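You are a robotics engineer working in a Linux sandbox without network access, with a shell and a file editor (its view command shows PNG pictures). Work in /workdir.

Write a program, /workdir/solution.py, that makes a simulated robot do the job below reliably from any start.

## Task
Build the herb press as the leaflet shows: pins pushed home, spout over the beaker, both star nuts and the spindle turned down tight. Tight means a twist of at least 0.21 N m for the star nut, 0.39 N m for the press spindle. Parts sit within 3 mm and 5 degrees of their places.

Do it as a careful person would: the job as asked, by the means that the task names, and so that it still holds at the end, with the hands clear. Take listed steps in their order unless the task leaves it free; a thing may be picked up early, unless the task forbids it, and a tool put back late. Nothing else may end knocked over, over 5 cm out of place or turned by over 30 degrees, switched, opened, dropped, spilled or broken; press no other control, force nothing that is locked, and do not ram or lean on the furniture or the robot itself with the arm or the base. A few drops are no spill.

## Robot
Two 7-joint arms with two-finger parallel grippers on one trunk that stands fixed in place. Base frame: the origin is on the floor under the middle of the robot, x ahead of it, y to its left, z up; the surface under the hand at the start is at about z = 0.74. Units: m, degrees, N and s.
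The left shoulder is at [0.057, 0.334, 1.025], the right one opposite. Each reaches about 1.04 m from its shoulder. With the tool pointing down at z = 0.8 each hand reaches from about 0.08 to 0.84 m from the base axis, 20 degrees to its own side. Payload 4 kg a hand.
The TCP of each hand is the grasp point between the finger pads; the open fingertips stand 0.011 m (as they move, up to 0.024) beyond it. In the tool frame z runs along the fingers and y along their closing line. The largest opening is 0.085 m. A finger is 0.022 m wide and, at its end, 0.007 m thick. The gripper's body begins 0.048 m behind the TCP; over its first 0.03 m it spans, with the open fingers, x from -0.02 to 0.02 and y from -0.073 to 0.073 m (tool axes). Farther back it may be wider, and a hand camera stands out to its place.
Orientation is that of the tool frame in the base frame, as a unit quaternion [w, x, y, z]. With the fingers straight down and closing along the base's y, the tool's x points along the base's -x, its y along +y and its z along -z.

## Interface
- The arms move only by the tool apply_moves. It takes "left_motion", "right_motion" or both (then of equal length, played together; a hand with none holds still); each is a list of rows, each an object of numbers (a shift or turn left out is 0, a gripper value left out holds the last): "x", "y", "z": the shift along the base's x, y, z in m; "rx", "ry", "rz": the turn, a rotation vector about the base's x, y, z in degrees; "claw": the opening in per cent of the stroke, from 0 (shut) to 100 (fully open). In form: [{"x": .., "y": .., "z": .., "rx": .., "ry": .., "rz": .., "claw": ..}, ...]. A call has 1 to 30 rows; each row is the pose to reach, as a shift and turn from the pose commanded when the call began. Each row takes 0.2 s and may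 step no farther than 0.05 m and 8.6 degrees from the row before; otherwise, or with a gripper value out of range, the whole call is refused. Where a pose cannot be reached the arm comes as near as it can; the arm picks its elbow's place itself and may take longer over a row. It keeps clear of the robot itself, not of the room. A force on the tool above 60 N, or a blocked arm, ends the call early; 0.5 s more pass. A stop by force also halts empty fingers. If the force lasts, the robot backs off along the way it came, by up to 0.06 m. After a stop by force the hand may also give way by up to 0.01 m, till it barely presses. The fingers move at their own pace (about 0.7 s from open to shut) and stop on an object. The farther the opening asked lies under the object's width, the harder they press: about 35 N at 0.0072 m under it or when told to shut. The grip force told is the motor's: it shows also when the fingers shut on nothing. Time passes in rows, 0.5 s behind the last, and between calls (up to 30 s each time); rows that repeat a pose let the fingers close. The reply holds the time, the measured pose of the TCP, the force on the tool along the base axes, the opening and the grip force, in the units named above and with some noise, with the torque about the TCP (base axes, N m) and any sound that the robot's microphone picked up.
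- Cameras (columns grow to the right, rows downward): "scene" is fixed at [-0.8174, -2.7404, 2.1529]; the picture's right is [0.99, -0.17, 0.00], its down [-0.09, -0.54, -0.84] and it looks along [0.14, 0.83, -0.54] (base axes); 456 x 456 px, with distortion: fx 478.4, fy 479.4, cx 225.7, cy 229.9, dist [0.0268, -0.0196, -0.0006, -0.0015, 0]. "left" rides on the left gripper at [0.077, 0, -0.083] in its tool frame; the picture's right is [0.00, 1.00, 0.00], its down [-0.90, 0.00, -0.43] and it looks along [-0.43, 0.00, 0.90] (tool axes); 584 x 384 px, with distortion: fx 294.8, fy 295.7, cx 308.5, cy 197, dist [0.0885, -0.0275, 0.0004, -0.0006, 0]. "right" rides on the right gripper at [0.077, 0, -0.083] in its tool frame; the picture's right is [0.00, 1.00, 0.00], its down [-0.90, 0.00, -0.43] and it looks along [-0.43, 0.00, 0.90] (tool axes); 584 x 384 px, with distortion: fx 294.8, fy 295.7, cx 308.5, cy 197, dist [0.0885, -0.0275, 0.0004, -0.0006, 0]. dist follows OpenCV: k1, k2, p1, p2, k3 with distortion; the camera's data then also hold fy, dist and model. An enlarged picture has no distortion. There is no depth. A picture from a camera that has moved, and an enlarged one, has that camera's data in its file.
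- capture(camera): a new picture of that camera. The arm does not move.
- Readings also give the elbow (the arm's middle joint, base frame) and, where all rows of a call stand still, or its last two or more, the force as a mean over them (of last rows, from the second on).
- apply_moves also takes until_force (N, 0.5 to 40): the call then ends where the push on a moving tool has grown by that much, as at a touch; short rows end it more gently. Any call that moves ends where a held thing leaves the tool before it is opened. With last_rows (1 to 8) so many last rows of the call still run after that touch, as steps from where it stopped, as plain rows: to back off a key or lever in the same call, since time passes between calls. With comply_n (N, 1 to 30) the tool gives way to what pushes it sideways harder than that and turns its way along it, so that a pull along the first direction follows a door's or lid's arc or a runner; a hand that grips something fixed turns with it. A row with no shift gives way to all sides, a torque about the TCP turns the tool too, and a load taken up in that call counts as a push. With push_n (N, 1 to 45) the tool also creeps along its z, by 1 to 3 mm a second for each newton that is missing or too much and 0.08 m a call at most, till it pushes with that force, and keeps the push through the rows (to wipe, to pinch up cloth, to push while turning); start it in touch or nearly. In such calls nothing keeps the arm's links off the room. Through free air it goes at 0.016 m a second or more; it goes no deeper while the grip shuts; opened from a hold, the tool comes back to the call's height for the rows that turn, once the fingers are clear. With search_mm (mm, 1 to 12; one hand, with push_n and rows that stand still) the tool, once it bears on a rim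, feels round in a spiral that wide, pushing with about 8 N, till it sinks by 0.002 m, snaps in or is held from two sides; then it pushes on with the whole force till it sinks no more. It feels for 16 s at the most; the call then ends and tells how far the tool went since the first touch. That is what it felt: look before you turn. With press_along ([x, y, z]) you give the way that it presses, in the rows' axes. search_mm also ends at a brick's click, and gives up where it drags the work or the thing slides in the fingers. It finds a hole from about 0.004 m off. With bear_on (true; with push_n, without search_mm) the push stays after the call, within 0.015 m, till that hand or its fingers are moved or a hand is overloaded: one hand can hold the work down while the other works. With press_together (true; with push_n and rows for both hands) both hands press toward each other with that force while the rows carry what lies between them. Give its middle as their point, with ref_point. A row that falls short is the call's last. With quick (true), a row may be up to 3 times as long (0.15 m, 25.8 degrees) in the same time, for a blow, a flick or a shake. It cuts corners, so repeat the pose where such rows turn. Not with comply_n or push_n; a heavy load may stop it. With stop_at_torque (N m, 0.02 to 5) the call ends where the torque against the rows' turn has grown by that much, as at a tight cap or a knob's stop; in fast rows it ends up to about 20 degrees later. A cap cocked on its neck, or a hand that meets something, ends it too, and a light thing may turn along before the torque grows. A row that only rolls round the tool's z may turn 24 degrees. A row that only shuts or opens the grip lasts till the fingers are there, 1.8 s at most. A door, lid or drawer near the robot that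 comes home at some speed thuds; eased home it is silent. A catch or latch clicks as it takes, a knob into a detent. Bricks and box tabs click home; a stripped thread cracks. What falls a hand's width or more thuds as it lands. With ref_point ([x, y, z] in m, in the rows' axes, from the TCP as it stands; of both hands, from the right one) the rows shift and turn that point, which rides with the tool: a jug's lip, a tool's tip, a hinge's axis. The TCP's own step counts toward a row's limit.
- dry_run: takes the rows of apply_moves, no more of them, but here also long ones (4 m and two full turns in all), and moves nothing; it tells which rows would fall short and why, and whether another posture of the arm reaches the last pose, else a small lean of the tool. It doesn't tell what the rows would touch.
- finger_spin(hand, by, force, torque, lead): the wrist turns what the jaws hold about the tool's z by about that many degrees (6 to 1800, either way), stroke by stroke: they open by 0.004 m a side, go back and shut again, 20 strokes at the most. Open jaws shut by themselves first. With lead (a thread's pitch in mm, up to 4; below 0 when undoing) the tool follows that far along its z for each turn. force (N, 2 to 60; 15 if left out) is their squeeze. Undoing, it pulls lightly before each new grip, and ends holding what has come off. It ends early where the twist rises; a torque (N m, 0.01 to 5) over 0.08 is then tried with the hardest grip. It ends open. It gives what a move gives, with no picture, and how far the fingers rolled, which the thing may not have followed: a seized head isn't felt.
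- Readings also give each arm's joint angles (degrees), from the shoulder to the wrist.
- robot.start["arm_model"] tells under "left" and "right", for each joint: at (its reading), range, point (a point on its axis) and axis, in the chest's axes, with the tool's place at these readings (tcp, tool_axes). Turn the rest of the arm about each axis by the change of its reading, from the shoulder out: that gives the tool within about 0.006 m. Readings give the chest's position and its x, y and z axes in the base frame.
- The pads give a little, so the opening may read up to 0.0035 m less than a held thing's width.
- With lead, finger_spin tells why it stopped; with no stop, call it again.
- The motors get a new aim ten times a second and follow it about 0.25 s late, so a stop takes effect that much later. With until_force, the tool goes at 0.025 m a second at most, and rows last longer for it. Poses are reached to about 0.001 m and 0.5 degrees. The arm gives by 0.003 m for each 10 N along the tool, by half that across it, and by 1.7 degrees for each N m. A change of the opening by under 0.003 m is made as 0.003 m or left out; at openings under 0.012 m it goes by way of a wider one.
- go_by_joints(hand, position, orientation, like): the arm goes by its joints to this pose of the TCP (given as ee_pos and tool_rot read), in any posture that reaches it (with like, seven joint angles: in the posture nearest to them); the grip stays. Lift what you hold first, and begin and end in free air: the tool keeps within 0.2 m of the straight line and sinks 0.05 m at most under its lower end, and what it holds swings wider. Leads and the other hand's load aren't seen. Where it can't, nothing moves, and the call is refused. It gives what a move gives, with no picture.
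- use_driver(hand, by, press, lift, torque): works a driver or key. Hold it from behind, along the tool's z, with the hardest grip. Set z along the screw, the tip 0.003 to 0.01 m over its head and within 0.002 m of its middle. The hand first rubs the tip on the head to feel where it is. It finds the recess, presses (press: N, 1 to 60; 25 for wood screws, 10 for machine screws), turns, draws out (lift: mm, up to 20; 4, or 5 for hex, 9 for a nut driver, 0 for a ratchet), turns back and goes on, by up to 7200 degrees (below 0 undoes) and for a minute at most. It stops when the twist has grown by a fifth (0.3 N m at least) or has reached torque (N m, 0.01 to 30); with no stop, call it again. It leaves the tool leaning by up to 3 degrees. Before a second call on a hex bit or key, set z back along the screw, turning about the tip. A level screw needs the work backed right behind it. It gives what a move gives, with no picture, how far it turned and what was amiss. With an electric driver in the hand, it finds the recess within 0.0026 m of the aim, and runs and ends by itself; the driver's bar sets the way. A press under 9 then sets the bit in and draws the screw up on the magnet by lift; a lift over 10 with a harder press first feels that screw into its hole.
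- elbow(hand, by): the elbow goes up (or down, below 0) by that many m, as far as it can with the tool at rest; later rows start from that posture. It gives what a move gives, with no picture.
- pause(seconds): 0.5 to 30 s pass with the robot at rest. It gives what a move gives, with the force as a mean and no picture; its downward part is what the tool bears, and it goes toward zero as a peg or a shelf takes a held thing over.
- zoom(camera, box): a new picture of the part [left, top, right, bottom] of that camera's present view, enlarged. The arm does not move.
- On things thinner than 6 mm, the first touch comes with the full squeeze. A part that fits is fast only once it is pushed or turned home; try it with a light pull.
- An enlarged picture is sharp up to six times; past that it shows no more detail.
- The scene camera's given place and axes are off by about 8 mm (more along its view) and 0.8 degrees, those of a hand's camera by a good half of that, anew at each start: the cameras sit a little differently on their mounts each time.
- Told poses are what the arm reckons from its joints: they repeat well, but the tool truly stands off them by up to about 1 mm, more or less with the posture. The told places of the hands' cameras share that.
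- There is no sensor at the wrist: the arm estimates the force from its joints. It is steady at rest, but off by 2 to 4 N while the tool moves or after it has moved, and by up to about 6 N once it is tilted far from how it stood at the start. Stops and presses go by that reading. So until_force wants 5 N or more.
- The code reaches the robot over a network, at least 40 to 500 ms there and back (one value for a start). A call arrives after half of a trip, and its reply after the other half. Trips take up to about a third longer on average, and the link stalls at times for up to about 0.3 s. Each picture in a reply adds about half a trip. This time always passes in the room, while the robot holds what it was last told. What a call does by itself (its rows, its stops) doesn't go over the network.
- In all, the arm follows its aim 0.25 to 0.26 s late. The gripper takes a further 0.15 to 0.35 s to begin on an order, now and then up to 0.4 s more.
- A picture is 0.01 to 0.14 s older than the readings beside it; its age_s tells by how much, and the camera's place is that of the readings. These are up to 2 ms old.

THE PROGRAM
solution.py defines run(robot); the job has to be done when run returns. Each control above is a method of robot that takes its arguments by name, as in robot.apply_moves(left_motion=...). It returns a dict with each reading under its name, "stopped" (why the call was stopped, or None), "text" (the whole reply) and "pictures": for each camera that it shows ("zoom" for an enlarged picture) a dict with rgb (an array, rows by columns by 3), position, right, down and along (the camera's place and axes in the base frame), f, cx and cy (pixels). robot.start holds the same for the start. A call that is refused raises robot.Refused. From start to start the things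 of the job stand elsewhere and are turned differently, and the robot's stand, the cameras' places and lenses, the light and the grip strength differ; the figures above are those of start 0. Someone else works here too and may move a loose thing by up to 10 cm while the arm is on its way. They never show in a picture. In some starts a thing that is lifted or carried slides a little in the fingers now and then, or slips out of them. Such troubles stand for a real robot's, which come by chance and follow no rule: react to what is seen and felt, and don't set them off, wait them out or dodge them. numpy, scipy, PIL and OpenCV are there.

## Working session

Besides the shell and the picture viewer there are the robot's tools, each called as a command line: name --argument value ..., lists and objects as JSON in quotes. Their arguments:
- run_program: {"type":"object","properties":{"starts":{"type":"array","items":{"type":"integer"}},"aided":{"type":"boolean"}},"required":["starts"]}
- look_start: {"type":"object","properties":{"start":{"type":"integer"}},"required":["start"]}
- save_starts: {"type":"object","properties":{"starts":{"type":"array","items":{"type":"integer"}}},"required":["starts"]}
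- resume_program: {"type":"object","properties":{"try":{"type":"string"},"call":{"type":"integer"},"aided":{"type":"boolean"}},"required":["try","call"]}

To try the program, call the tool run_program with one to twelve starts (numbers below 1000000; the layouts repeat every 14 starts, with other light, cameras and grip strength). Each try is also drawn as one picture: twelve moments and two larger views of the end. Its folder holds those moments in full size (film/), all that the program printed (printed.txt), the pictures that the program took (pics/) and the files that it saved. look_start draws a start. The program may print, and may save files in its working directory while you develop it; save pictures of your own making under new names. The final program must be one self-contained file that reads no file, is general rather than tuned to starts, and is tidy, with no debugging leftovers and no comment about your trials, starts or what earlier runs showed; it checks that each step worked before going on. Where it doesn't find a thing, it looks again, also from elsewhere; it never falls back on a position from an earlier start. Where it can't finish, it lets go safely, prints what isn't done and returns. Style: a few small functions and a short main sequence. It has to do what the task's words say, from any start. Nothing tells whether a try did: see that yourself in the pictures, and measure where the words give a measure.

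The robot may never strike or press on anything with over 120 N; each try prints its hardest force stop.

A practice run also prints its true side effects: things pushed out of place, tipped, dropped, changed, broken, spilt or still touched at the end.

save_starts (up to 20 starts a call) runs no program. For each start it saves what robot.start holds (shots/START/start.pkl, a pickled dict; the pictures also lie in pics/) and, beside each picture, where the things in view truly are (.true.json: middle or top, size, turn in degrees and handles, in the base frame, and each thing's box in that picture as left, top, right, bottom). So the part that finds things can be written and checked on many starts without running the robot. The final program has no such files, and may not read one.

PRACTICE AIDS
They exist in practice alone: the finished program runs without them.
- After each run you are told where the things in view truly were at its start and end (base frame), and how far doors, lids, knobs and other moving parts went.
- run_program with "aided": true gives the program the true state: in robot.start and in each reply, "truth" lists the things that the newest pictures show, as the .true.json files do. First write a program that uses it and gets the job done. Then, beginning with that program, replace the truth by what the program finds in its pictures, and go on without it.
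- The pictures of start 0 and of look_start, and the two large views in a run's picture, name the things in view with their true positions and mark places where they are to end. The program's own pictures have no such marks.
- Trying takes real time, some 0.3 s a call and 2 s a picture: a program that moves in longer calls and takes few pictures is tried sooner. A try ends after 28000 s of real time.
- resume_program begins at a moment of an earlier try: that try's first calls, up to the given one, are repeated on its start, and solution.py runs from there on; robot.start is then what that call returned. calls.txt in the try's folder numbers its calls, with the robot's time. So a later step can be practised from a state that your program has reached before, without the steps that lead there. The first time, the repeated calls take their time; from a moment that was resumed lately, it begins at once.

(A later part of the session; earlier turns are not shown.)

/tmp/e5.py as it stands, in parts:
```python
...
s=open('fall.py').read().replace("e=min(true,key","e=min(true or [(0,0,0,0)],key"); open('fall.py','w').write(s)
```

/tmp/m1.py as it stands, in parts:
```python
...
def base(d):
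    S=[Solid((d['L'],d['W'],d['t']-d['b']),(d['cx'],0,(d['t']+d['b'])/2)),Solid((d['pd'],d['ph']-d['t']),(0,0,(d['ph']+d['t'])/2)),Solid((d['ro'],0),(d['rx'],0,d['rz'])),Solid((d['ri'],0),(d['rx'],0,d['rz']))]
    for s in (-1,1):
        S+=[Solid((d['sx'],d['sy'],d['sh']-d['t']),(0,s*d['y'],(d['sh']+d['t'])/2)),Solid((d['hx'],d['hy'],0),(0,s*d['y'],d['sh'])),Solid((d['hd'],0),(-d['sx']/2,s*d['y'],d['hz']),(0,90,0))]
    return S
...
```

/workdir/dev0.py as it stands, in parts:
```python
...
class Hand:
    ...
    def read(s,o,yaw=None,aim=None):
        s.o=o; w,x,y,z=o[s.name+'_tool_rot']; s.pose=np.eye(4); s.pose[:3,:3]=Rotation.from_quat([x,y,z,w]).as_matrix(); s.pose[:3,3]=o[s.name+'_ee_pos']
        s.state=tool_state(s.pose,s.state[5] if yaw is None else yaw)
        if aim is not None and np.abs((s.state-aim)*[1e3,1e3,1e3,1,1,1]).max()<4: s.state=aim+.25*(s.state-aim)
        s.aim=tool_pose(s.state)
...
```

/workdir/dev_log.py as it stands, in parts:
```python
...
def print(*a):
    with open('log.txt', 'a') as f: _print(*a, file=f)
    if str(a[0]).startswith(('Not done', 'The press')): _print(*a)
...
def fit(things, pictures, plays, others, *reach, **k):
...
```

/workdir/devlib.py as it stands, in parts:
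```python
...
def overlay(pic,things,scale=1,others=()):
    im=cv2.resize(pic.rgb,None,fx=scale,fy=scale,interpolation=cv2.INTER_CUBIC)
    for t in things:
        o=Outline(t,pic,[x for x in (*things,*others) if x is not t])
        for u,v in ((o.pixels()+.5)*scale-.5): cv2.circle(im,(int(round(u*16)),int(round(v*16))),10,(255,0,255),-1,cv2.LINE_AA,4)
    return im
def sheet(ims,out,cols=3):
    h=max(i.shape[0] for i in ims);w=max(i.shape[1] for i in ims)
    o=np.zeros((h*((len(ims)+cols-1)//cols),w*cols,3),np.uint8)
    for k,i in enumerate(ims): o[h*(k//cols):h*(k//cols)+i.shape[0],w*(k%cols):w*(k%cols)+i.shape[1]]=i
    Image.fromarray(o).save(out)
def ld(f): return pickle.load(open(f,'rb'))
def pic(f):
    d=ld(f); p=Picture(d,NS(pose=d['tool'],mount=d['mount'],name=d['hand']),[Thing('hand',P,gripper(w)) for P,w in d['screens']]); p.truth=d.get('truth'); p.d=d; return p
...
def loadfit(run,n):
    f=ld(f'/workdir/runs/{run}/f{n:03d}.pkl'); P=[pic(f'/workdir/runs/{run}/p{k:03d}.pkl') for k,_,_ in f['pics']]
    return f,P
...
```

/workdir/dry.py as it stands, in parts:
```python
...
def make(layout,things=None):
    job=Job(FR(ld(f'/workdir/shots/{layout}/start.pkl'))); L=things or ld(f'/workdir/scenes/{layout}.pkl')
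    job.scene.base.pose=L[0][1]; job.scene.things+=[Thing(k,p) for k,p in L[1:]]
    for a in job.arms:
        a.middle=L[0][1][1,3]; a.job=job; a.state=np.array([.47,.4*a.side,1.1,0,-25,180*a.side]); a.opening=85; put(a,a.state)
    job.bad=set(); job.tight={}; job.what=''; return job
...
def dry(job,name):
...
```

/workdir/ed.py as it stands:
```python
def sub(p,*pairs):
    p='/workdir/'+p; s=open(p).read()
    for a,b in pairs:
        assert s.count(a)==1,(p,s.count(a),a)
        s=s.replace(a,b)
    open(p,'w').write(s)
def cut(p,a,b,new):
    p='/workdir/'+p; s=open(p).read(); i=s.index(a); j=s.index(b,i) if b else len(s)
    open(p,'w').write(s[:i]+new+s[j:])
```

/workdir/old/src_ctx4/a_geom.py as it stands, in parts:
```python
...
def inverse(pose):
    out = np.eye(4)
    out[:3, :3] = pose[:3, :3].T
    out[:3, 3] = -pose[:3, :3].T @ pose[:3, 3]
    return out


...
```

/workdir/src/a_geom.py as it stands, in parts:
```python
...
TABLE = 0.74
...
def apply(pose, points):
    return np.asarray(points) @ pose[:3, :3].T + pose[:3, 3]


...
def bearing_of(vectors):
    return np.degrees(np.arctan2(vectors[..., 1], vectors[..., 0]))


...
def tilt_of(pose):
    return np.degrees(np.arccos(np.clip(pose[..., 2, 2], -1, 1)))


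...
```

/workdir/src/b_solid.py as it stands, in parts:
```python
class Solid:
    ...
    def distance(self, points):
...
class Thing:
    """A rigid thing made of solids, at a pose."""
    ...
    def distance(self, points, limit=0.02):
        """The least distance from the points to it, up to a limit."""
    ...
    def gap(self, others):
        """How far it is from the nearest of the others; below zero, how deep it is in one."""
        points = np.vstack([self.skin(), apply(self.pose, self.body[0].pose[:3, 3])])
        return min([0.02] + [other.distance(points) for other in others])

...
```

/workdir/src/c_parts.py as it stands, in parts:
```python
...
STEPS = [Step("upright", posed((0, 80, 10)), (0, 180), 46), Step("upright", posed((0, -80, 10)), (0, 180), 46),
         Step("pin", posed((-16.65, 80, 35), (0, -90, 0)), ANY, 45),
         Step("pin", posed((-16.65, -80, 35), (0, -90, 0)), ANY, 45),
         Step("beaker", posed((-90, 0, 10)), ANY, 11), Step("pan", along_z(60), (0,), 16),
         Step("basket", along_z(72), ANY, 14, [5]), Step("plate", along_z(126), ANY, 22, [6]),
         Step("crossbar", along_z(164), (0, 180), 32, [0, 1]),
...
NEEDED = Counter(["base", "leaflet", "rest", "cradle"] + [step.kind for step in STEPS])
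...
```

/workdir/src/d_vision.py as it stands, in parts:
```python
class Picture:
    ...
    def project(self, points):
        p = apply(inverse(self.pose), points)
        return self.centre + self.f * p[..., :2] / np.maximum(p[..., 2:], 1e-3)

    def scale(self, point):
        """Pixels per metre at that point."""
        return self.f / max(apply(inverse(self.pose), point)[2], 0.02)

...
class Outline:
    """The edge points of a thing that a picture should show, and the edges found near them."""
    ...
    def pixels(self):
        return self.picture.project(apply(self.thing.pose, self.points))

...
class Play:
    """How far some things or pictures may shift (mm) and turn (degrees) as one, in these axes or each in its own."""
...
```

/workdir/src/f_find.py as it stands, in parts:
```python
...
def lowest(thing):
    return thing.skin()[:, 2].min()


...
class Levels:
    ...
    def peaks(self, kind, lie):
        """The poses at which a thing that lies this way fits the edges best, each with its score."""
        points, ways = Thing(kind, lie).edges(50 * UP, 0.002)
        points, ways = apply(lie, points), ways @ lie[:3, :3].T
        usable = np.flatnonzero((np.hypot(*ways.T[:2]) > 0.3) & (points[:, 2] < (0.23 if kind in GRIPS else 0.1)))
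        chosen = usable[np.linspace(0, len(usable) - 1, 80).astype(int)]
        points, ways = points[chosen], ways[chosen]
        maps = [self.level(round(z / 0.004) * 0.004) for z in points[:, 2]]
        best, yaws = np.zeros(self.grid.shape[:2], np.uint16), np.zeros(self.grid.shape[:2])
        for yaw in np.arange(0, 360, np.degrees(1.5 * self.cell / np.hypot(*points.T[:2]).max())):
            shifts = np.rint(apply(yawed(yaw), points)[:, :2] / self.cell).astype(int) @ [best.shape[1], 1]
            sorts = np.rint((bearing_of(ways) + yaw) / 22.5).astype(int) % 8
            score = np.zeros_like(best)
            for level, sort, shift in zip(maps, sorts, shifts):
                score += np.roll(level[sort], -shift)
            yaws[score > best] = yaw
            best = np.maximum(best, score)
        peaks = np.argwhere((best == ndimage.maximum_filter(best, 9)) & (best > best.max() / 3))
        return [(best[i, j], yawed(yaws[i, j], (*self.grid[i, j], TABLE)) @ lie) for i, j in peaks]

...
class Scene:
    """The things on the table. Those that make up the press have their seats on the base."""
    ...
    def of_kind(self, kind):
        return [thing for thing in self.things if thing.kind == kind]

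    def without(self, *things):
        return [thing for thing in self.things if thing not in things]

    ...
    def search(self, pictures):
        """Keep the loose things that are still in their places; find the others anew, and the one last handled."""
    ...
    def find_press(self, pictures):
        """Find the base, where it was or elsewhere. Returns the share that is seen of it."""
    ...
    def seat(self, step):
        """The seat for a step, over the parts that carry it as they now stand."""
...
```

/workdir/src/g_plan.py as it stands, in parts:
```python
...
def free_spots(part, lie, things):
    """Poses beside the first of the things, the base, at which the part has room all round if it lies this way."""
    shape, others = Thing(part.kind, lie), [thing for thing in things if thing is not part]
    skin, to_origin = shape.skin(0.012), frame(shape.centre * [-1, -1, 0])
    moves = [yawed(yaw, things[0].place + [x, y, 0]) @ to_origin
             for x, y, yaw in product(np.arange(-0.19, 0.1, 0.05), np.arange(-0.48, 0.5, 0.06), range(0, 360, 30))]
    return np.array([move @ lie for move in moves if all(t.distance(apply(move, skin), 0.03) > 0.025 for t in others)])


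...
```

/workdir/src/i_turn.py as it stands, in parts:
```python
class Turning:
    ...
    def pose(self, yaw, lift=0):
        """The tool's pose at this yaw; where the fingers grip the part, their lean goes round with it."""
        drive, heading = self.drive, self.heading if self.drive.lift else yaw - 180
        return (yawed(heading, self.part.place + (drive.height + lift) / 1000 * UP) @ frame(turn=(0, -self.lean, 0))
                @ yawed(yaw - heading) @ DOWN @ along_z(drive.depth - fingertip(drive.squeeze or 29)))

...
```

```bash
cd /workdir && cat > fall12.py <<'EOF'
"""dev: replay of the search after trouble in a run with 12 survey pictures. fall12.py RUN:lastpic:built"""
exec(open('/workdir/devlib.py').read())
import os
np.set_printoptions(precision=2)
def load(run,last,built):
    P=[pic(f'/workdir/runs/{run}/p{n:03d}.pkl') for n in range(last-11,last+1)]
    for n in range(last-12,0,-1):
        if os.path.exists(f:=f'/workdir/runs/{run}/t{n:03d}.pkl'): d=ld(f); L=[(d['kind'],d['after'])]+d['others']; break
        if os.path.exists(f:=f'/workdir/runs/{run}/f{n:03d}.pkl'): d=ld(f); L=d['after'][::-1]+d['others']; break
    S=Scene(); T=[Thing(k,p) for k,p in L]; S.base.pose=[t for t in T if t.kind=='base'][0].pose; S.handled=T[0]; S.things+=[t for t in T if t.kind!='base']
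    for st in STEPS[:built]:
        t=min((t for t in S.of_kind(st.kind) if t is not S.handled),key=lambda t:np.linalg.norm(t.place-S.seat(st)[:3,3])); S.built.append(t); S.seats[t]=inverse(S.base.pose)@t.pose
    S.find_press(P); S.first_pictures=[pic(f'/workdir/runs/{run}/p{n:03d}.pkl') for n in range(12)]
    for a,b in zip(S.first_pictures,P): a.pose=a.tool@b.d['mount']
    d=ld(sorted(glob.glob(f'/workdir/runs/{run}/f*.pkl'))[0]); S.first_things=[Thing(k,p) for k,p in d['before']+d['others']]; return S,P
def verbose():
    _rate=Scene.rate; _c=Scene.candidates
    def rate(s,thing,levels,h,tipped):
        c=thing.centre; m=_rate(s,thing,levels,h,tipped); print('   ',thing.kind,(c*1000).round(),'->',(thing.centre*1000).round(),'tilt %.0f az %.0f low %.1f gap %.1f share %.2f raw %.2f'%(tilt_of(thing.pose),bearing_of(thing.pose[:3,2]),(lowest(thing)-TABLE)*1000,thing.gap(s.things)*1000,m.share,fit([thing],levels.pictures,[Play([thing],[0]*6)],s.things,[0])[0]),flush=True); return m
    def cand(s,*a):
        for i,c in enumerate(_c(s,*a)): print('source',i,len(c[1]),c[2:],flush=True); yield c
    Scene.rate=rate; Scene.candidates=cand
if __name__=='__main__':
    for a in sys.argv[1:]:
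        if a=='-v': verbose(); continue
        run,last,built=a.split(':'); S,P=load(run,int(last),int(built)); old=list(S.things); t0=time.time(); S.search(P)
        print(a,'%.0fs'%(time.time()-t0),[(t.kind,(t.centre*1000).round(),round(tilt_of(t.pose)),round(fit([t],P,[Play([t],[0]*6)],S.without(t),[0])[0],2)) for t in S.things if t not in old],NEEDED-Counter(t.kind for t in S.things))
        sheet([overlay(p,S.things) for p in P],'v/a.png',3)
EOF
python3 - <<'EOF'
from ed import *
sub('src/f_find.py',("""        chosen = usable[np.linspace(0, len(usable) - 1, 80).astype(int)]
""","""        if not len(usable):
            return []
        chosen = usable[np.linspace(0, len(usable) - 1, 80).astype(int)]
"""))
EOF
python3 fall12.py -v 054_start143:34:0 2>&1 | cut -c1-170
```

```text
source 0 1 (False, 0.7)
    spindle [803.   9. 751.] -> [800.   9. 751.] tilt 85 az -4 low -0.0 gap -2.1 share 0.44 raw 0.43
source 1 2 (False, 0.8)
    spindle [776.  17. 751.] -> [777.  18. 751.] tilt 85 az -18 low -0.1 gap -5.0 share 0.66 raw 0.66
    spindle [787.  39. 751.] -> [785.  37. 751.] tilt 85 az 1 low -0.2 gap -5.0 share 0.37 raw 0.36
    spindle [794. -12. 784.] -> [794. -13. 784.] tilt 0 az 0 low -0.5 gap 20.0 share 0.41 raw 0.40
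    spindle [814.  21. 751.] -> [813.  18. 751.] tilt 85 az -1 low -0.7 gap 10.3 share 0.39 raw 0.39
    spindle [794.  15. 784.] -> [794.  14. 784.] tilt 0 az 0 low -0.5 gap 20.0 share 0.49 raw 0.49
    spindle [757.  59. 751.] -> [753.  61. 751.] tilt 85 az -111 low -0.4 gap -6.1 share 0.00 raw 0.33
    spindle [820.  35. 751.] -> [820.  34. 751.] tilt 85 az 80 low -0.0 gap -6.8 share 0.00 raw 0.31
    spindle [812.  30. 784.] -> [813.  30. 784.] tilt 0 az 0 low -0.5 gap 20.0 share 0.33 raw 0.33
    spindle [803.  54. 784.] -> [804.  53. 784.] tilt 0 az 0 low -0.5 gap 20.0 share 0.27 raw 0.27
    spindle [737.   3. 784.] -> [739.   4. 784.] tilt 0 az 0 low -0.5 gap -3.5 share 0.32 raw 0.32
    spindle [777.  18. 751.] -> [776.  18. 751.] tilt 89 az -18 low -1.6 gap -5.0 share 0.62 raw 0.67
    spindle [777.  18. 794.] -> [777.  14. 791.] tilt 86 az -20 low -3.5 gap 18.9 share 0.45 raw 0.51
    spindle [777.  18. 753.] -> [775.  16. 753.] tilt 94 az -19 low -2.5 gap -2.8 share 0.61 raw 0.66
    spindle [777.  18. 797.] -> [776.  14. 792.] tilt 88 az -19 low -3.8 gap 18.5 share 0.43 raw 0.50
    spindle [777.  18. 755.] -> [777.  17. 755.] tilt 83 az -15 low 1.7 gap -5.0 share 0.60 raw 0.65
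    spindle [777.  18. 791.] -> [776.  14. 787.] tilt 82 az -17 low -5.4 gap 17.6 share 0.00 raw 0.52
    spindle [777.  18. 751.] -> [778.  16. 751.] tilt 89 az 162 low -3.8 gap -5.0 share 0.41 raw 0.46
    spindle [777.  18. 794.] -> [773.  15. 788.] tilt 87 az 166 low -7.3 gap -4.3 share 0.00 raw 0.48
    spindle [777.  18. 753.] -> [778.  18. 752.] tilt 94 az 161 low -8.9 gap -5.0 share 0.00 raw 0.49
    spindle [777.  18. 797.] -> [773.  16. 788.] tilt 88 az 165 low -7.5 gap -4.5 share 0.00 raw 0.47
    spindle [777.  18. 755.] -> [779.  16. 753.] tilt 84 az 160 low -3.9 gap -5.0 share 0.37 raw 0.44
    spindle [777.  18. 791.] -> [776.  15. 783.] tilt 74 az 162 low -3.4 gap -4.6 share 0.44 raw 0.49
source 2 2 (True, 0.8)
    spindle [803.   8. 751.] -> [798.   9. 752.] tilt 86 az -4 low 0.8 gap -3.7 share 0.41 raw 0.46
    spindle [698.  30. 794.] -> [697.  30. 793.] tilt 6 az -31 low 8.2 gap -13.6 share 0.26 raw 0.32
source 3 64 (True, 0.8)
    spindle [776.  15. 757.] -> [774.  13. 758.] tilt 97 az -19 low -0.6 gap 1.8 share 0.66 raw 0.72
    spindle [800.   3. 787.] -> [801.   3. 788.] tilt 169 az -27 low 1.2 gap 20.0 share 0.57 raw 0.67
    spindle [773.  12. 762.] -> [774.  12. 761.] tilt 82 az -19 low 7.9 gap -2.1 share 0.64 raw 0.68
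    spindle [800.   6. 797.] -> [801.   5. 793.] tilt 168 az -8 low 6.2 gap 20.0 share 0.58 raw 0.68
    spindle [812.  21. 775.] -> [813.  20. 771.] tilt 59 az -107 low -3.3 gap 20.0 share 0.52 raw 0.58
    spindle [812.  24. 773.] -> [813.  25. 773.] tilt 47 az -112 low -1.5 gap 20.0 share 0.49 raw 0.56
    spindle [797. -24. 779.] -> [797. -24. 785.] tilt 35 az 78 low 5.4 gap 20.0 share 0.54 raw 0.60
    spindle [803. -12. 775.] -> [803. -14. 773.] tilt 61 az 71 low -2.7 gap 20.0 share 0.52 raw 0.58
    spindle [821.  30. 779.] -> [819.  30. 783.] tilt 35 az -99 low 3.5 gap 20.0 share 0.37 raw 0.44
    spindle [809.  15. 785.] -> [809.  15. 787.] tilt 61 az -108 low 10.9 gap 20.0 share 0.00 raw 0.53
    spindle [800. -21. 808.] -> [799. -19. 804.] tilt 146 az 74 low -3.0 gap 20.0 share 0.45 raw 0.52
    spindle [797. -24. 789.] -> [797. -23. 786.] tilt 36 az 78 low 7.0 gap 20.0 share 0.53 raw 0.61
    spindle [842.  -3. 752.] -> [840.  -2. 754.] tilt 84 az 163 low 2.1 gap -6.3 share 0.00 raw 0.52
    spindle [842.  -6. 757.] -> [841.  -5. 758.] tilt 97 az 163 low -0.1 gap 0.4 share 0.49 raw 0.54
    spindle [818.  39. 762.] -> [817.  39. 765.] tilt 85 az -104 low 10.8 gap 0.8 share 0.40 raw 0.44
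    spindle [809.  18. 785.] -> [810.  19. 783.] tilt 69 az -105 low 0.3 gap 20.0 share 0.46 raw 0.52
    spindle [815.  21. 760.] -> [815.  20. 758.] tilt 71 az -106 low -3.2 gap 15.1 share 0.41 raw 0.46
    spindle [809.  36. 802.] -> [809.  35. 800.] tilt 160 az 53 low 0.4 gap 20.0 share 0.29 raw 0.38
    spindle [773.  12. 767.] -> [773.  13. 768.] tilt 65 az -18 low 3.2 gap -4.9 share 0.58 raw 0.65
    spindle [812.  18. 770.] -> [813.  18. 767.] tilt 68 az -106 low 4.4 gap 19.1 share 0.39 raw 0.44
    spindle [800. -24. 811.] -> [798. -23. 809.] tilt 135 az 74 low -1.3 gap 20.0 share 0.40 raw 0.47
    spindle [770.   9. 777.] -> [772.  11. 774.] tilt 60 az -21 low 7.2 gap -2.8 share 0.56 raw 0.61
    spindle [812.  42. 786.] -> [812.  41. 781.] tilt 160 az 59 low -5.5 gap 0.5 share 0.00 raw 0.32
    spindle [821.   3. 786.] -> [825.   3. 786.] tilt 150 az 168 low 0.5 gap 20.0 share 0.44 raw 0.52
    spindle [824.  18. 783.] -> [823.  19. 783.] tilt 26 az -111 low 1.2 gap 20.0 share 0.28 raw 0.35
source 4 34 (True, 0.7)
    spindle [773.  11. 771.] -> [775.  14. 765.] tilt 90 az -18 low 9.0 gap 7.3 share 0.63 raw 0.68
    spindle [773.  12. 771.] -> [774.  14. 765.] tilt 90 az -17 low 11.2 gap 7.4 share 0.62 raw 0.68
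    spindle [768. -26. 801.] -> [767. -23. 805.] tilt 90 az -18 low 50.2 gap 12.8 share 0.00 raw 0.36
    spindle [767. -39. 811.] -> [766. -38. 815.] tilt 83 az -13 low 62.7 gap 0.9 share 0.29 raw 0.35
    spindle [815.  37. 771.] -> [816.  37. 769.] tilt 87 az 82 low 17.4 gap 3.4 share 0.26 raw 0.32
    spindle [799. -11. 821.] -> [798. -10. 823.] tilt 86 az -99 low 68.9 gap 11.3 share 0.00 raw 0.28
    spindle [786.  16. 791.] -> [786.  15. 790.] tilt 85 az -139 low 38.2 gap 2.6 share 0.39 raw 0.43
    spindle [734.   3. 814.] -> [734.   7. 813.] tilt 2 az -48 low 27.7 gap 11.0 share 0.00 raw 0.39
    spindle [737.   3. 804.] -> [737.   8. 804.] tilt 5 az -103 low 19.0 gap 9.0 share 0.00 raw 0.40
    spindle [775.  31. 791.] -> [773.  29. 791.] tilt 83 az 157 low 38.0 gap 9.2 share 0.00 raw 0.32
    spindle [769.  28. 811.] -> [768.  28. 810.] tilt 83 az 154 low 57.7 gap 14.6 share 0.00 raw 0.32
source 5 544 (True, 0.6)
source 6 1 (False, 0.7)
    spindle [776.  19. 751.] -> [777.  19. 751.] tilt 85 az -17 low -0.1 gap -5.0 share 0.65 raw 0.66
    spindle [468. -80. 751.] -> [468. -79. 751.] tilt 85 az -179 low -0.1 gap 7.7 share 0.26 raw 0.26
    spindle [468. -96. 751.] -> [467. -98. 751.] tilt 85 az -178 low -0.0 gap 14.1 share 0.25 raw 0.24
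    spindle [ 468. -110.  751.] -> [ 467. -112.  751.] tilt 85 az -179 low -0.1 gap 0.8 share 0.30 raw 0.29
    spindle [ 468. -126.  751.] -> [ 467. -124.  751.] tilt 85 az -179 low -0.0 gap -0.6 share 0.29 raw 0.29
    spindle [470.  98. 751.] -> [470. 100. 751.] tilt 85 az 179 low -0.7 gap -8.0 share 0.00 raw 0.41
    spindle [470. 114. 751.] -> [470. 115. 751.] tilt 85 az -179 low -0.0 gap -7.6 share 0.00 raw 0.47
    spindle [ 468. -178.  751.] -> [ 467. -176.  751.] tilt 85 az 179 low -2.8 gap 12.4 share 0.22 raw 0.22
    spindle [ 470. -246.  751.] -> [ 469. -242.  751.] tilt 85 az -180 low -0.1 gap 20.0 share 0.21 raw 0.20
    spindle [ 470. -202.  751.] -> [ 469. -200.  751.] tilt 85 az 180 low -0.1 gap 20.0 share 0.21 raw 0.21
    spindle [468. -28. 751.] -> [467. -30. 751.] tilt 85 az 179 low -0.1 gap -5.9 share 0.00 raw 0.38
    spindle [ 470. -284.  751.] -> [ 469. -287.  751.] tilt 85 az -180 low -0.1 gap 20.0 share 0.21 raw 0.21
    spindle [468. -14. 751.] -> [467. -17. 751.] tilt 85 az 178 low -0.0 gap -2.5 share 0.28 raw 0.29
    spindle [ 468. -350.  751.] -> [ 466. -350.  751.] tilt 85 az 179 low -0.0 gap 20.0 share 0.21 raw 0.20
    spindle [ 468. -346.  751.] -> [ 466. -346.  751.] tilt 85 az 179 low -0.0 gap 20.0 share 0.21 raw 0.20
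    spindle [470. 284. 751.] -> [470. 286. 751.] tilt 85 az 179 low -0.1 gap 12.1 share 0.24 raw 0.23
    spindle [ 468. -494.  751.] -> [ 468. -494.  751.] tilt 85 az 179 low -2.9 gap 20.0 share 0.21 raw 0.21
source 7 1 (False, 0.7)
    spindle [435. 118. 784.] -> [435. 118. 784.] tilt 0 az 0 low -0.5 gap 20.0 share 0.41 raw 0.41
    spindle [719. 290. 784.] -> [720. 292. 784.] tilt 0 az 0 low -0.5 gap -4.9 share 0.40 raw 0.41
    spindle [435. 154. 784.] -> [435. 154. 784.] tilt 0 az 0 low -0.5 gap 20.0 share 0.41 raw 0.41
    spindle [435.  62. 784.] -> [435.  61. 784.] tilt 0 az 0 low -0.5 gap 2.7 share 0.48 raw 0.47
    spindle [435. 222. 784.] -> [435. 223. 784.] tilt 0 az 0 low -0.5 gap 20.0 share 0.41 raw 0.42
    spindle [439.  44. 784.] -> [436.  44. 784.] tilt 0 az 0 low -0.5 gap -5.2 share 0.00 raw 0.44
    spindle [439.  76. 784.] -> [438.  75. 784.] tilt 0 az 0 low -0.5 gap 6.7 share 0.44 raw 0.44
    spindle [ 435. -192.  784.] -> [ 435. -192.  784.] tilt 0 az 0 low -0.5 gap 20.0 share 0.37 raw 0.37
    spindle [ 435. -230.  784.] -> [ 435. -229.  784.] tilt 0 az 0 low -0.5 gap 20.0 share 0.35 raw 0.35
    spindle [435. 270. 784.] -> [436. 270. 784.] tilt 0 az 0 low -0.5 gap 20.0 share 0.40 raw 0.40
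    spindle [435. 286. 784.] -> [436. 285. 784.] tilt 0 az 0 low -0.5 gap 20.0 share 0.40 raw 0.39
    spindle [ 435. -124.  784.] -> [ 435. -125.  784.] tilt 0 az 0 low -0.5 gap 20.0 share 0.36 raw 0.36
    spindle [441. 336. 784.] -> [443. 335. 784.] tilt 0 az 0 low -0.5 gap 20.0 share 0.31 raw 0.31
    spindle [435. -90. 784.] -> [435. -89. 784.] tilt 0 az 0 low -0.5 gap 20.0 share 0.36 raw 0.36
    spindle [ 435. -106.  784.] -> [ 435. -107.  784.] tilt 0 az 0 low -0.5 gap 20.0 share 0.37 raw 0.37
    spindle [ 435. -148.  784.] -> [ 435. -149.  784.] tilt 0 az 0 low -0.5 gap 20.0 share 0.37 raw 0.37
    spindle [435. -78. 784.] -> [435. -77. 784.] tilt 0 az 0 low -0.5 gap 20.0 share 0.36 raw 0.36
    spindle [435. 312. 784.] -> [436. 312. 784.] tilt 0 az 0 low -0.5 gap 20.0 share 0.40 raw 0.39
    spindle [435. 244. 784.] -> [436. 244. 784.] tilt 0 az 0 low -0.5 gap 20.0 share 0.40 raw 0.40
    spindle [439. -20. 784.] -> [437. -18. 784.] tilt 0 az 0 low -0.5 gap 20.0 share 0.36 raw 0.35
054_start143:34:0 135s [('spindle', array([774.,  13., 757.]), 97, np.float64(0.72))] Counter()
```

```bash
cd /workdir && cat dry.py; echo -----; cat fallplan.py; echo ----; cat par.sh; nproc; for s in 140 141 142 144 145 146; do echo "== $s"; grep -E "POSTURE|Trouble|SLIP|SLID|END|JOINTS|REFUSED|RELOC" runs/054_start$s/log.txt | grep -v retire | cut -c1-230; done
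```

```text
"""dev: kinematic dry run of the whole job on saved scenes; checks reach, winding and collisions of every state"""
exec(open('/workdir/devlib.py').read())
import os
np.set_printoptions(precision=2)
V=int(os.environ.get('V',0))
class FR:
    Refused=KeyError
    def __init__(s,st): s.start=st
def make(layout,things=None):
    job=Job(FR(ld(f'/workdir/shots/{layout}/start.pkl'))); L=things or ld(f'/workdir/scenes/{layout}.pkl')
    job.scene.base.pose=L[0][1]; job.scene.things+=[Thing(k,p) for k,p in L[1:]]
    for a in job.arms:
        a.middle=L[0][1][1,3]; a.job=job; a.state=np.array([.47,.4*a.side,1.1,0,-25,180*a.side]); a.opening=85; put(a,a.state)
    job.bad=set(); job.tight={}; job.what=''; return job
def put(a,s):
    a.state=np.array(s); a.pose=tool_pose(s); a.hand=Thing('hand',a.pose,gripper(round(a.opening))); a.joints=a.posture(a.pose)[0]
    if a.load: a.load.pose=a.pose@inverse(a.grasp)
def go(a,*goals,step=.04,turn=8,opening=None,**o):
    job=a.job
    if opening is not None:
        a.opening=min(opening,85)
        if opening<a.__dict__.get('width',0): a.opening=a.width
    for s in [s for p,q in zip((a.state,*goals),goals) for s in between(p,q,max(step,.01),8)]:
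        old=a.joints; put(a,s); q=a.joints
        if np.abs(q-old).max()>45: job.bad.add(job.what+' JUMP')
        if not np.isfinite(a.strain(a.pose,.07)): job.bad.add(job.what+' STRAIN')
        if room(a.pose,round(a.opening),[job.other(a).hand])<.01: job.bad.add(job.what+' HANDS')
        r=room(a.pose,round(a.opening),[t for t in job.scene.things if t is not a.load and t is not a.__dict__.get('aim')])
        if r<.003 and 'turn' not in job.what: job.tight[job.what]=min(job.tight.get(job.what,9),round(float(r)*1000,1))
        if r<0: job.bad.add(job.what+' HIT')
    if 'stop_at_torque' in o:
        a.n=a.__dict__.get('n',0)+1
        if a.n%5==0: return 'torque'
Arm.go=go; Arm.settle_elbow=lambda a,most=0:None; Arm.press=lambda *a,**k:None
Job.confirm=Job.follow=lambda *a:None; Job.observe=lambda *a,**k:None
_take=Job.take
def take(job,plan,*a):
    plan.arm.width=plan.grip.width; plan.arm.aim=plan.part; arm=plan.arm
    q=[arm.state_for(p@plan.grasp) for p in (plan.part.pose,plan.target)]; tilt=max(np.hypot(*s[3:5]) for s in q)
    if V or plan.cost>12 or job.what.startswith('prep') or plan.target[2,3]<.75 and plan.part.kind!='upright': print('   %-14s %-8s %-5s w%d cost %.1f'%(job.what,plan.part.kind,arm.name,plan.grip.width,plan.cost),(plan.part.place[:2]*1000).round(),q[0][3:].round(),arm.posture(tool_pose(q[0]))[0][3:].round(),'->',(plan.target[:2,3]*1000).round(),q[1][3:].round(),arm.posture(tool_pose(q[1]))[0][3:].round(),flush=True)
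    _take(job,plan,*a)
Job.take=take
def insert(job,arm,step,target): arm.go(tool_state(target@arm.grasp,arm.state[5])); return True
Job.insert=insert
_lay=Job.lay_down
def lay(job,arm,target): _lay(job,arm,along_z(4)@target)
Job.lay_down=lay
def wring(t): t.part.pose=frame(-STEPS[len(t.arm.job.scene.built)-1].thread/1000*UP)@t.part.pose; t.arm.job.lean=(t.arm.name,t.lean,round(t.cost(),1)); return True
Turning.wring=wring
def dry(job,name):
    t0=time.time(); print(name,flush=True)
    try:
        job.what='prep'; job.prepare(); t1=time.time()
        for k,step in enumerate(STEPS):
            job.what='%d%s'%(k,step.kind); job.mount(step)
            if step.thread:
                job.what+=' turn'
                for a in job.arms: a.aim=job.scene.built[-1]; a.width=29*(step.kind=='nut')
                tighten(job,step)
                if V or job.lean[2]>6: print('   ',job.what,job.lean)
        for a in job.arms: job.park(a)
        print('   ok %.0f+%.0fs'%(t1-t0,time.time()-t1),sorted(job.bad),job.tight,flush=True); return True
    except Failed as e: print('   FAILED',job.what,e,sorted(job.bad),'%.0fs'%(time.time()-t0),flush=True)
if __name__=='__main__':
    for s in sys.argv[1:]: dry(make(int(s)),'layout '+s)
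-----
exec(open('/workdir/dry.py').read().split("if __name__")[0])
exec('def cases'+open('/workdir/fall.py').read().split("def cases")[1].split("if __name__")[0]); import ast
for a in sys.argv[1:]:
    run,n=a.split(':'); c=[c for c in cases(run) if c[1]==int(n)][0]; S,P=check(*c); job=make(int(run.split('start')[1])%14); job.scene=S; job.what='fall'; t0=time.time()
    if os.environ.get("ONLY"): S.things=[t for t in S.things if t.kind!=c[2] or t in S.seats or t is S.of_kind(c[2])[-1]]
    try: job.mount(STEPS[c[4]]); print('   ok %.0fs'%(time.time()-t0),job.bad,job.tight)
    except Failed as e: print('   FAILED',e,'%.0fs'%(time.time()-t0))
----
#!/bin/bash
# dev: par.sh script args... : runs the args split over two processes
s=$1; shift; a=(); b=(); i=0; for x in "$@"; do if ((i%2)); then b+=($x); else a+=($x); fi; i=$((i+1)); done
export OMP_NUM_THREADS=1 OPENBLAS_NUM_THREADS=1
python3 $s "${a[@]}" > /tmp/o1.txt 2>&1 & python3 $s "${b[@]}" > /tmp/o2.txt 2>&1; wait; cat /tmp/o1.txt /tmp/o2.txt
2
== 140
[c405 t571 p81] SLID pan [-1.1 -1.   2.1 -1.9  0.8 -1. ] t since lift 5
[c1059 t1689 p168] RELOCATED spindle [543.85 408.62] -> [484.53 301.73] cost 2.4
[c1256 t2106 p183] END elbows [0.123, 0.5699] settles 53 cpu 251
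== 141
[c403 t639 p79] SLID pan [-0.7  0.6  1.   2.2  1.   1.1] t since lift 6
[c1217 t2225 p169] END elbows [0.1339, 0.581] settles 49 cpu 142
== 142
Trouble: the basket is not where it was.
[c1248 t2307 p185] RELOCATED spindle [736.96 340.23] -> [511.94 325.33] cost 2.7
[c1448 t2770 p202] END elbows [0.1039, 0.581] settles 68 cpu 220
== 144
[c404 t635 p81] SLID pan [-0.1 -0.4  0.3 -0.6 -0.1  0. ] t since lift 18
[c490 t779 p103] SLIP plate at [ 556. -383.  836.] from [ 556. -383.  740.] w 0.0 t since lift 9
Trouble: the plate has slipped out of the fingers.
Trouble: the crossbar is not where it was.
[c758 t1199 p145] SLIP crossbar at [405. 390. 825.] from [376. 454. 740.] w 0.0 t since lift 10
Trouble: the crossbar has slipped out of the fingers.
[c1130 t1882 p190] SLID nut [-2.9 -0.   3.5 -0.1  6.3 -0. ] t since lift 6
[c1563 t2791 p219] END elbows [0.1629, 0.6139] settles 97 cpu 202
== 145
[c603 t852 p129] SLID nut [-1.7 -0.  -2.2  0.1  5.5 -0. ] t since lift 13
Trouble: the nut or the press is not where it should be.
Trouble: the nut is not where it was.
[c1085 t1651 p190] SLID nut [ 3.4 -0.4 -2.7  0.1 -1.1  0.2] t since lift 5
Trouble: the nut is not where it was.
[c1458 t2285 p231] SLID spindle [-1.  -0.1  3.6  0.  -0.3 -0. ] t since lift 17
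[c1644 t2687 p241] END elbows [0.1101, 0.59] settles 106 cpu 302
== 146
[c593 t850 p127] SLID nut [ 1.9 -0.1 -1.2  0.  -2.2 -0. ] t since lift 5
[c1247 t2166 p173] END elbows [0.1481, 0.5788] settles 59 cpu 185
```

```bash
cd /workdir && awk '/PLAN nut/{f=1} f' runs/054_start145/log.txt | cut -c1-250 | head -90
```

```text
[c574 t813 p122] PLAN nut left w 28.8 [413.17 -69.11] [  2. -12. 189.] [ -6. -10. 150.] cost 6.4 cpu 2.5
[c583 t830 p123]  confirm 0.58 [-0.4  0.8 -0.   0.   0.  -1.3] w40.7
[c586 t834 p124]  confirm 0.58 [-0.2  0.5 -0.   0.   0.   1. ] w40.7
[c590 t839 p125]  confirm 0.44 [ 0.4  0.2 -0.   0.   0.  -0.7] w28.4
[c603 t852 p129] SLID nut [-1.7 -0.  -2.2  0.1  5.5 -0. ] t since lift 13
[c612 t862 p133]  observe 0.46 base 0.93 [-0.3 -0.8  0.9 -0.   0.4  0. ] base [598.42 -49.2 ] 0.06
[c614 t866 p133]  insert False [ 0.3 -0.6 -4.3  0.   0.  -0. ] F [ 0.5 -1.7  0.1]
[c623 t874 p137]  observe 0.42 base 0.91 [-0.2 -0.4 -0.1  0.1  0.2 -0. ] base [598.41 -49.44] 0.08
[c632 t881 p141]  observe 0.47 base 0.92 [-0.3 -0.4 -0.1  0.1  0.2 -0. ] base [598.43 -49.33] 0.06
[c634 t887 p141]  insert True [-0.2  0.3 -0.8 -0.1 -0.2 -0. ] F [ 0.  -0.2 -0.7]
[c641 t895 p143] FAILED in observe : the nut or the press is not where it should be {'base': 0.95, 'upright': 0.85, 'pin': 0.0, 'beaker': 0.71, 'pan': 0.81, 'basket': 0.89, 'plate': 0.8, 'crossbar': 0.93, 'nut': 0.22}
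[c641 t895 p143] FAILED in mount : the nut or the press is not where it should be 
Trouble: the nut or the press is not where it should be.
[c725 t993 p155] found 9s base(597,-49) leaflet(900,-72) rest(679,238) cradle(504,-330) spindle(653,317) nut(410,257) nut(700,-249)
[c725 t993 p155] PLAN nut left w 28.8 [410.36 257.22] [-6. 10. 31.] [ -6. -10. 150.] cost 6.5 cpu 1.1
[c740 t1037 p156] FAILED in confirm : the nut is not where it was {'nut': 0.0}
[c740 t1037 p156] FAILED in mount : the nut is not where it was 
Trouble: the nut is not where it was.
[c824 t1137 p168] found 10s base(597,-49) leaflet(900,-72) rest(679,238) cradle(504,-330) spindle(653,317) nut(700,-249) nut(461,271)
[c824 t1137 p168] PLAN nut left w 28.8 [461.09 271.66] [ -6.  10. 211.] [  3. -12.  15.] cost 6.5 cpu 1.2
[c836 t1181 p169]  confirm 0.55 [0.9 0.7 0.  0.  0.  0.6] w40.3
[c839 t1185 p170]  confirm 0.55 [0.1 0.2 0.  0.  0.  0.1] w40.3
[c843 t1190 p171]  confirm 0.49 [0.3 0.2 0.  0.  0.  0.9] w28.4
[c865 t1218 p177]  observe 0.70 base 0.72 [-0.7  0.8  1.   1.1  1.9  0. ] base [597.58 -49.5 ] 0.08
[c870 t1222 p179]  observe 0.71 base 0.73 [-0.2  0.1  0.2  0.1  0.2  0.1] base [597.51 -49.39] 0.07
[c872 t1227 p179]  insert True [0.1 0.7 1.1 0.2 0.3 0. ] F [-1.   0.3  1.9]
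[c879 t1235 p181]  observe 0.80 base 0.72 [-0.2 -1.1  0.4 -0.9  0.3 -1.2] base [597.97 -49.53] 0.09
[c879 t1235 p181] SEATED nut [ 0.4 -0.1  1.2 -0.8  0.3 43.8] cpu 6
[c890 t1248 p183]  observe 0.84 base 0.93 [ 0.5 -1.   0.8  0.7  0.4  0.5] base [598.47 -49.59] 0.12
[c1026 t1541 p183] stop {'stop_at_torque': 0.4} stopped in row 18 (left hand): the torque grew by the amount asked; the commanded pose is now the measured one
[c1046 t1565 p183]  wring True nut 0.57 0.55 0.53 0.53 0.60 0.68 0.61 0.56 w 29.9
[c1046 t1565 p183] TIGHT nut left lean 6 over floor 1.0
[c1054 t1572 p185]  observe 0.80 base 0.89 [ 0.2  1.  -0.8  0.8 -0.1  5.3] base [597.71 -49.82] 0.02
[c1073 t1636 p186]  confirm 0.61 [ 0.6 -0.3  0.  -0.  -0.  -1.1] w41.8
[c1076 t1640 p187]  confirm 0.56 [-0.4  0.3  0.   0.   0.   4.4] w41.8
[c1080 t1645 p188]  confirm 0.44 [ 0.2  0.1  0.  -0.  -0.  -1. ] w28.4
[c1085 t1651 p190] SLID nut [ 3.4 -0.4 -2.7  0.1 -1.1  0.2] t since lift 5
[c1109 t1682 p195] FAILED in confirm : the nut is not where it was {'nut': 0.24}
[c1109 t1682 p195] FAILED in relocate : the nut is not where it was 
[c1109 t1682 p195] FAILED in plan : the nut is not where it was 
[c1109 t1682 p195] FAILED in mount : the nut is not where it was 
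Trouble: the nut is not where it was.
[c1192 t1784 p207] found 54s base(596,-49) leaflet(900,-72) rest(679,238) cradle(504,-330) spindle(653,317) nut(416,-172)
[c1192 t1784 p207] PLAN nut right w 31 [ 416.31 -172.33] [-43. -20. -60.] [ 45.  -0. -90.] cost 21.1 cpu 0.3
[c1206 t1838 p208]  confirm 0.54 [-0.4  1.9 -1.6  1.8  0.2  8.3] w43.2
[c1209 t1842 p209]  confirm 0.52 [-0.   0.7 -0.1  2.8  0.1 -0.6] w43.2
[c1213 t1847 p210]  confirm 0.42 [ 0.1 -1.5  1.3 -5.3 -0.3 -0. ] w32.4
[c1233 t1874 p216]  observe 0.63 base 0.96 [ 1.9  0.7 -0.4  0.9 -1.8 -0.2] base [595.55 -50.66] 0.23
[c1238 t1878 p218]  observe 0.63 base 0.98 [-0.5  0.1  0.3  0.5 -0.1 -0.1] base [595.58 -50.88] 0.08
[c1240 t1883 p218]  insert True [0.5 0.2 2.3 0.  0.2 0.3] F [-2.3  0.9  2.5]
[c1247 t1891 p220]  observe 0.78 base 0.95 [  0.1   0.4  -1.3   0.5   0.  -11.8] base [595.73 -50.95] 0.04
[c1247 t1891 p220] SEATED nut [   0.4    0.3    1.4    0.6   -0.3 -116.5] cpu 5
[c1256 t1901 p222]  observe 0.79 base 0.98 [-2.3  0.9  0.5 -0.9  0.2 -2.9] base [598.   -50.23] -0.0
[c1393 t2204 p222] stop {'stop_at_torque': 0.4} stopped in row 9 (right hand): the torque grew by the amount asked; the commanded pose is now the measured one
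[c1415 t2230 p222]  wring True nut 0.56 0.55 0.59 0.58 0.64 0.62 0.60 0.69 w 29.9
[c1415 t2230 p222] TIGHT nut right lean 0 over floor 0.9
[c1423 t2237 p224]  observe 0.77 base 0.93 [ 0.3 -0.2 -0.  -0.6 -1.   4.4] base [597.5  -49.93] -0.03
[c1423 t2237 p224] PLAN spindle left w 25.8 [653.35 317.96] [  9.  -8. 226.] [ -6. -10. 150.] cost 3.6 cpu 0.5
[c1436 t2259 p225]  confirm 0.85 [ 1.  -0.6  0.   0.   0.   0. ] w37.4
[c1439 t2263 p226]  confirm 0.88 [0.  0.3 0.  0.  0.  0. ] w37.4
[c1443 t2268 p227]  confirm 0.83 [ 0.3  0.1  0.   0.   0.  -0.1] w25.6
[c1458 t2285 p231] SLID spindle [-1.  -0.1  3.6  0.  -0.3 -0. ] t since lift 17
[c1463 t2291 p233]  observe 0.87 base 0.92 [-0.   0.9  0.4  0.3 -0.  -0. ] base [598.24 -49.54] 0.01
[c1468 t2295 p235]  observe 0.87 base 0.92 [ 0.1  0.1  0.1  0.   0.  -0. ] base [598.6  -49.61] 0.02
[c1470 t2301 p235]  insert True [-0.  -0.2  0.4 -0.2  0.2 -0.3] F [-1.7  1.5  5.2]
[c1477 t2309 p237]  observe 0.87 base 0.97 [-0.4 -0.  -0.1  0.   0.2 -0.1] base [597.83 -49.31] -0.06
[c1477 t2309 p237] SEATED spindle [   1.     0.2    0.2    0.4    0.3 -120.3] cpu 5
[c1497 t2339 p239]  observe 0.91 base 0.96 [ 1.1 -0.3 -0.3  0.2 -0.3  0.2] base [597.67 -50.63] 0.05
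[c1607 t2636 p239] stop {'stop_at_torque': 0.5} stopped in row 12 (right hand): the torque grew by the amount asked; the commanded pose is now the measured one
[c1621 t2655 p239]  wring False spindle 0.48 0.69 0.10 0.04 0.05 0.17 0.41 0.18 w 52.6
[c1622 t2656 p239] stop {'stop_at_torque': 0.5} stopped in row 3 (right hand): the torque grew by the amount asked; the commanded pose is now the measured one
[c1624 t2659 p239] stop {} stopped in row 2 (right hand): the held thing left the tool; the commanded pose is now the measured one
[c1625 t2661 p239]  wring True spindle 0.05 0.17 0.41 0.18 0.34 0.66 0.98 1.56 w 47.9
[c1625 t2661 p239] TIGHT spindle right lean 6 over floor 0.0
[c1626 t2662 p239] stop {} stopped in row 2 (right hand): the held thing left the tool; the commanded pose is now the measured one
[c1634 t2669 p241]  observe 0.91 base 0.96 [ 0.1 -0.1  0.7 -0.1 -0.2  1.7] base [597.01 -50.84] 0.01
The press is built; the nuts and the spindle are tight.
[c1644 t2687 p241] END elbows [0.1101, 0.59] settles 106 cpu 302
```

```bash
cd /workdir && python3 - <<'EOF'
from ed import *
sub('src/g_plan.py',("""    return np.array([move @ lie for move in moves if all(t.distance(apply(move, skin), 0.03) > 0.025 for t in others)])
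""","""    spots = [move @ lie for move in moves if all(t.distance(apply(move, skin), 0.03) > 0.025 for t in others)]
    return np.reshape(spots, (-1, 4, 4))
"""))
EOF
cat > fallplan12.py <<'EOF'
exec(open('/workdir/dry.py').read().split("if __name__")[0])
exec('def load'+open('/workdir/fall12.py').read().split("def load")[1].split("if __name__")[0])
for a in sys.argv[1:]:
    run,last,built=a.split(':'); S,P=load(run,int(last),int(built)); S.search(P); job=make(int(run.split('start')[1])%14); job.scene=S
    dry(job,a)
EOF
python3 fallplan12.py 054_start143:34:0
```

```text
054_start143:34:0
   prep           spindle  left  w16 cost 7.7 [733.  27.] [-14. -15. 164.] [ 49.  23.  48. -15.] -> [607. 174.] [-30.   5.  91.] [78. -7. 49. 90.]
   5pan           pan      right w4 cost 3.3 [ 751. -260.] [   0.    0. -260.] [  60.   28.   65. -101.] -> [ 700. -303.] [   0.    0. -210.] [ 67.  29.  61. -46.]
   8crossbar      crossbar right w34 cost 12.1 [495. 121.] [  11.   -5. -116.] [88. 35. 37. -6.] -> [697. -50.] [ 12.  -0. -90.] [39. 13. 82. 66.]
   11spindle      spindle  left  w16 cost 13.0 [607. 174.] [30. -4. 92.] [61. 51. 82. 30.] -> [697. -50.] [-55.  -5.  95.] [ 61. -35.  53.  93.]
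   ok 120+54s [] {}
```

```bash
cd /workdir && cat sf.py; ls runs/054_start145 | grep -E "^[ft]1[2-4]" | tr '\n' ' '; cat > /tmp/v.py <<'EOF'
exec(open('/workdir/devlib.py').read())
run='054_start145'; ims=[]
def crop(im,p,pt,half,out=380):
    u,v=p.project(pt); h=half*p.scale(pt); M=np.array([[out/2/h,0,out/2-u*out/2/h],[0,out/2/h,out/2-v*out/2/h]]); return M
def view(p,T,O,half=.04,out=380):
    M=crop(p.rgb,p,T.centre,half,out); im=cv2.warpAffine(p.rgb,M,(out,out),flags=cv2.INTER_CUBIC)
    im=np.uint8(255*(im/255.)**.6)
    for u,v in Outline(T,p,O).pixels()@M[:,:2].T+M[:,2]: cv2.circle(im,(int(u),int(v)),1,(255,0,255),-1)
    return im
for n in (125,):
    f,P=loadfit(run,n); T=[Thing(k,p) for k,p in f['after']]; O=[Thing(k,p) for k,p in f['others']]
    ims+=[view(p,T[-1],O) for p in P]
for n in (126,128):
    d=ld(f'runs/{run}/t{n:03d}.pkl'); T=Thing(d['kind'],d['after']); O=[Thing(k,p) for k,p in d['others']]
    ims+=[view(pic(f'runs/{run}/p{k:03d}.pkl'),T,O) for k in d['pics']]
for n in (130,140,142):
    try: f,P=loadfit(run,n)
    except Exception as e: print(e); continue
    T=[Thing(k,p) for k,p in f['after']]; O=[Thing(k,p) for k,p in f['others']]
    for p,(_,b,a) in zip(P,f['pics']): p.pose=a
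    ims+=[view(p,T[-1],O+T[:-1]) for p in P]
sheet(ims,'v/a.png',4)
EOF
python3 /tmp/v.py
```

```text
exec(open('/workdir/devlib.py').read())
import os
run=[d for d in sorted(os.listdir('/workdir/runs')) if d.startswith(sys.argv[1])][0]
a=sys.argv[2:]; sc=1
if a[0]=='-s': sc=float(a[1]); a=a[2:]
ims=[]
for n in map(int,a):
    ims+=showfit(run,n,sc) if os.path.exists(f'/workdir/runs/{run}/f{n:03d}.pkl') else [cv2.resize(ld(f'/workdir/runs/{run}/p{n:03d}.pkl')['rgb'],None,fx=sc,fy=sc)]
sheet(ims,'/workdir/v/a.png',2 if len(ims)<=4 and sc>=1 else 3 if len(ims)<=6 else 4)
f121.pkl f123.pkl f124.pkl f125.pkl f130.pkl f134.pkl f138.pkl f142.pkl t126.pkl t128.pkl t132.pkl t136.pkl t140.pkl [Errno 2] No such file or directory: '/workdir/runs/054_start145/f140.pkl'
```

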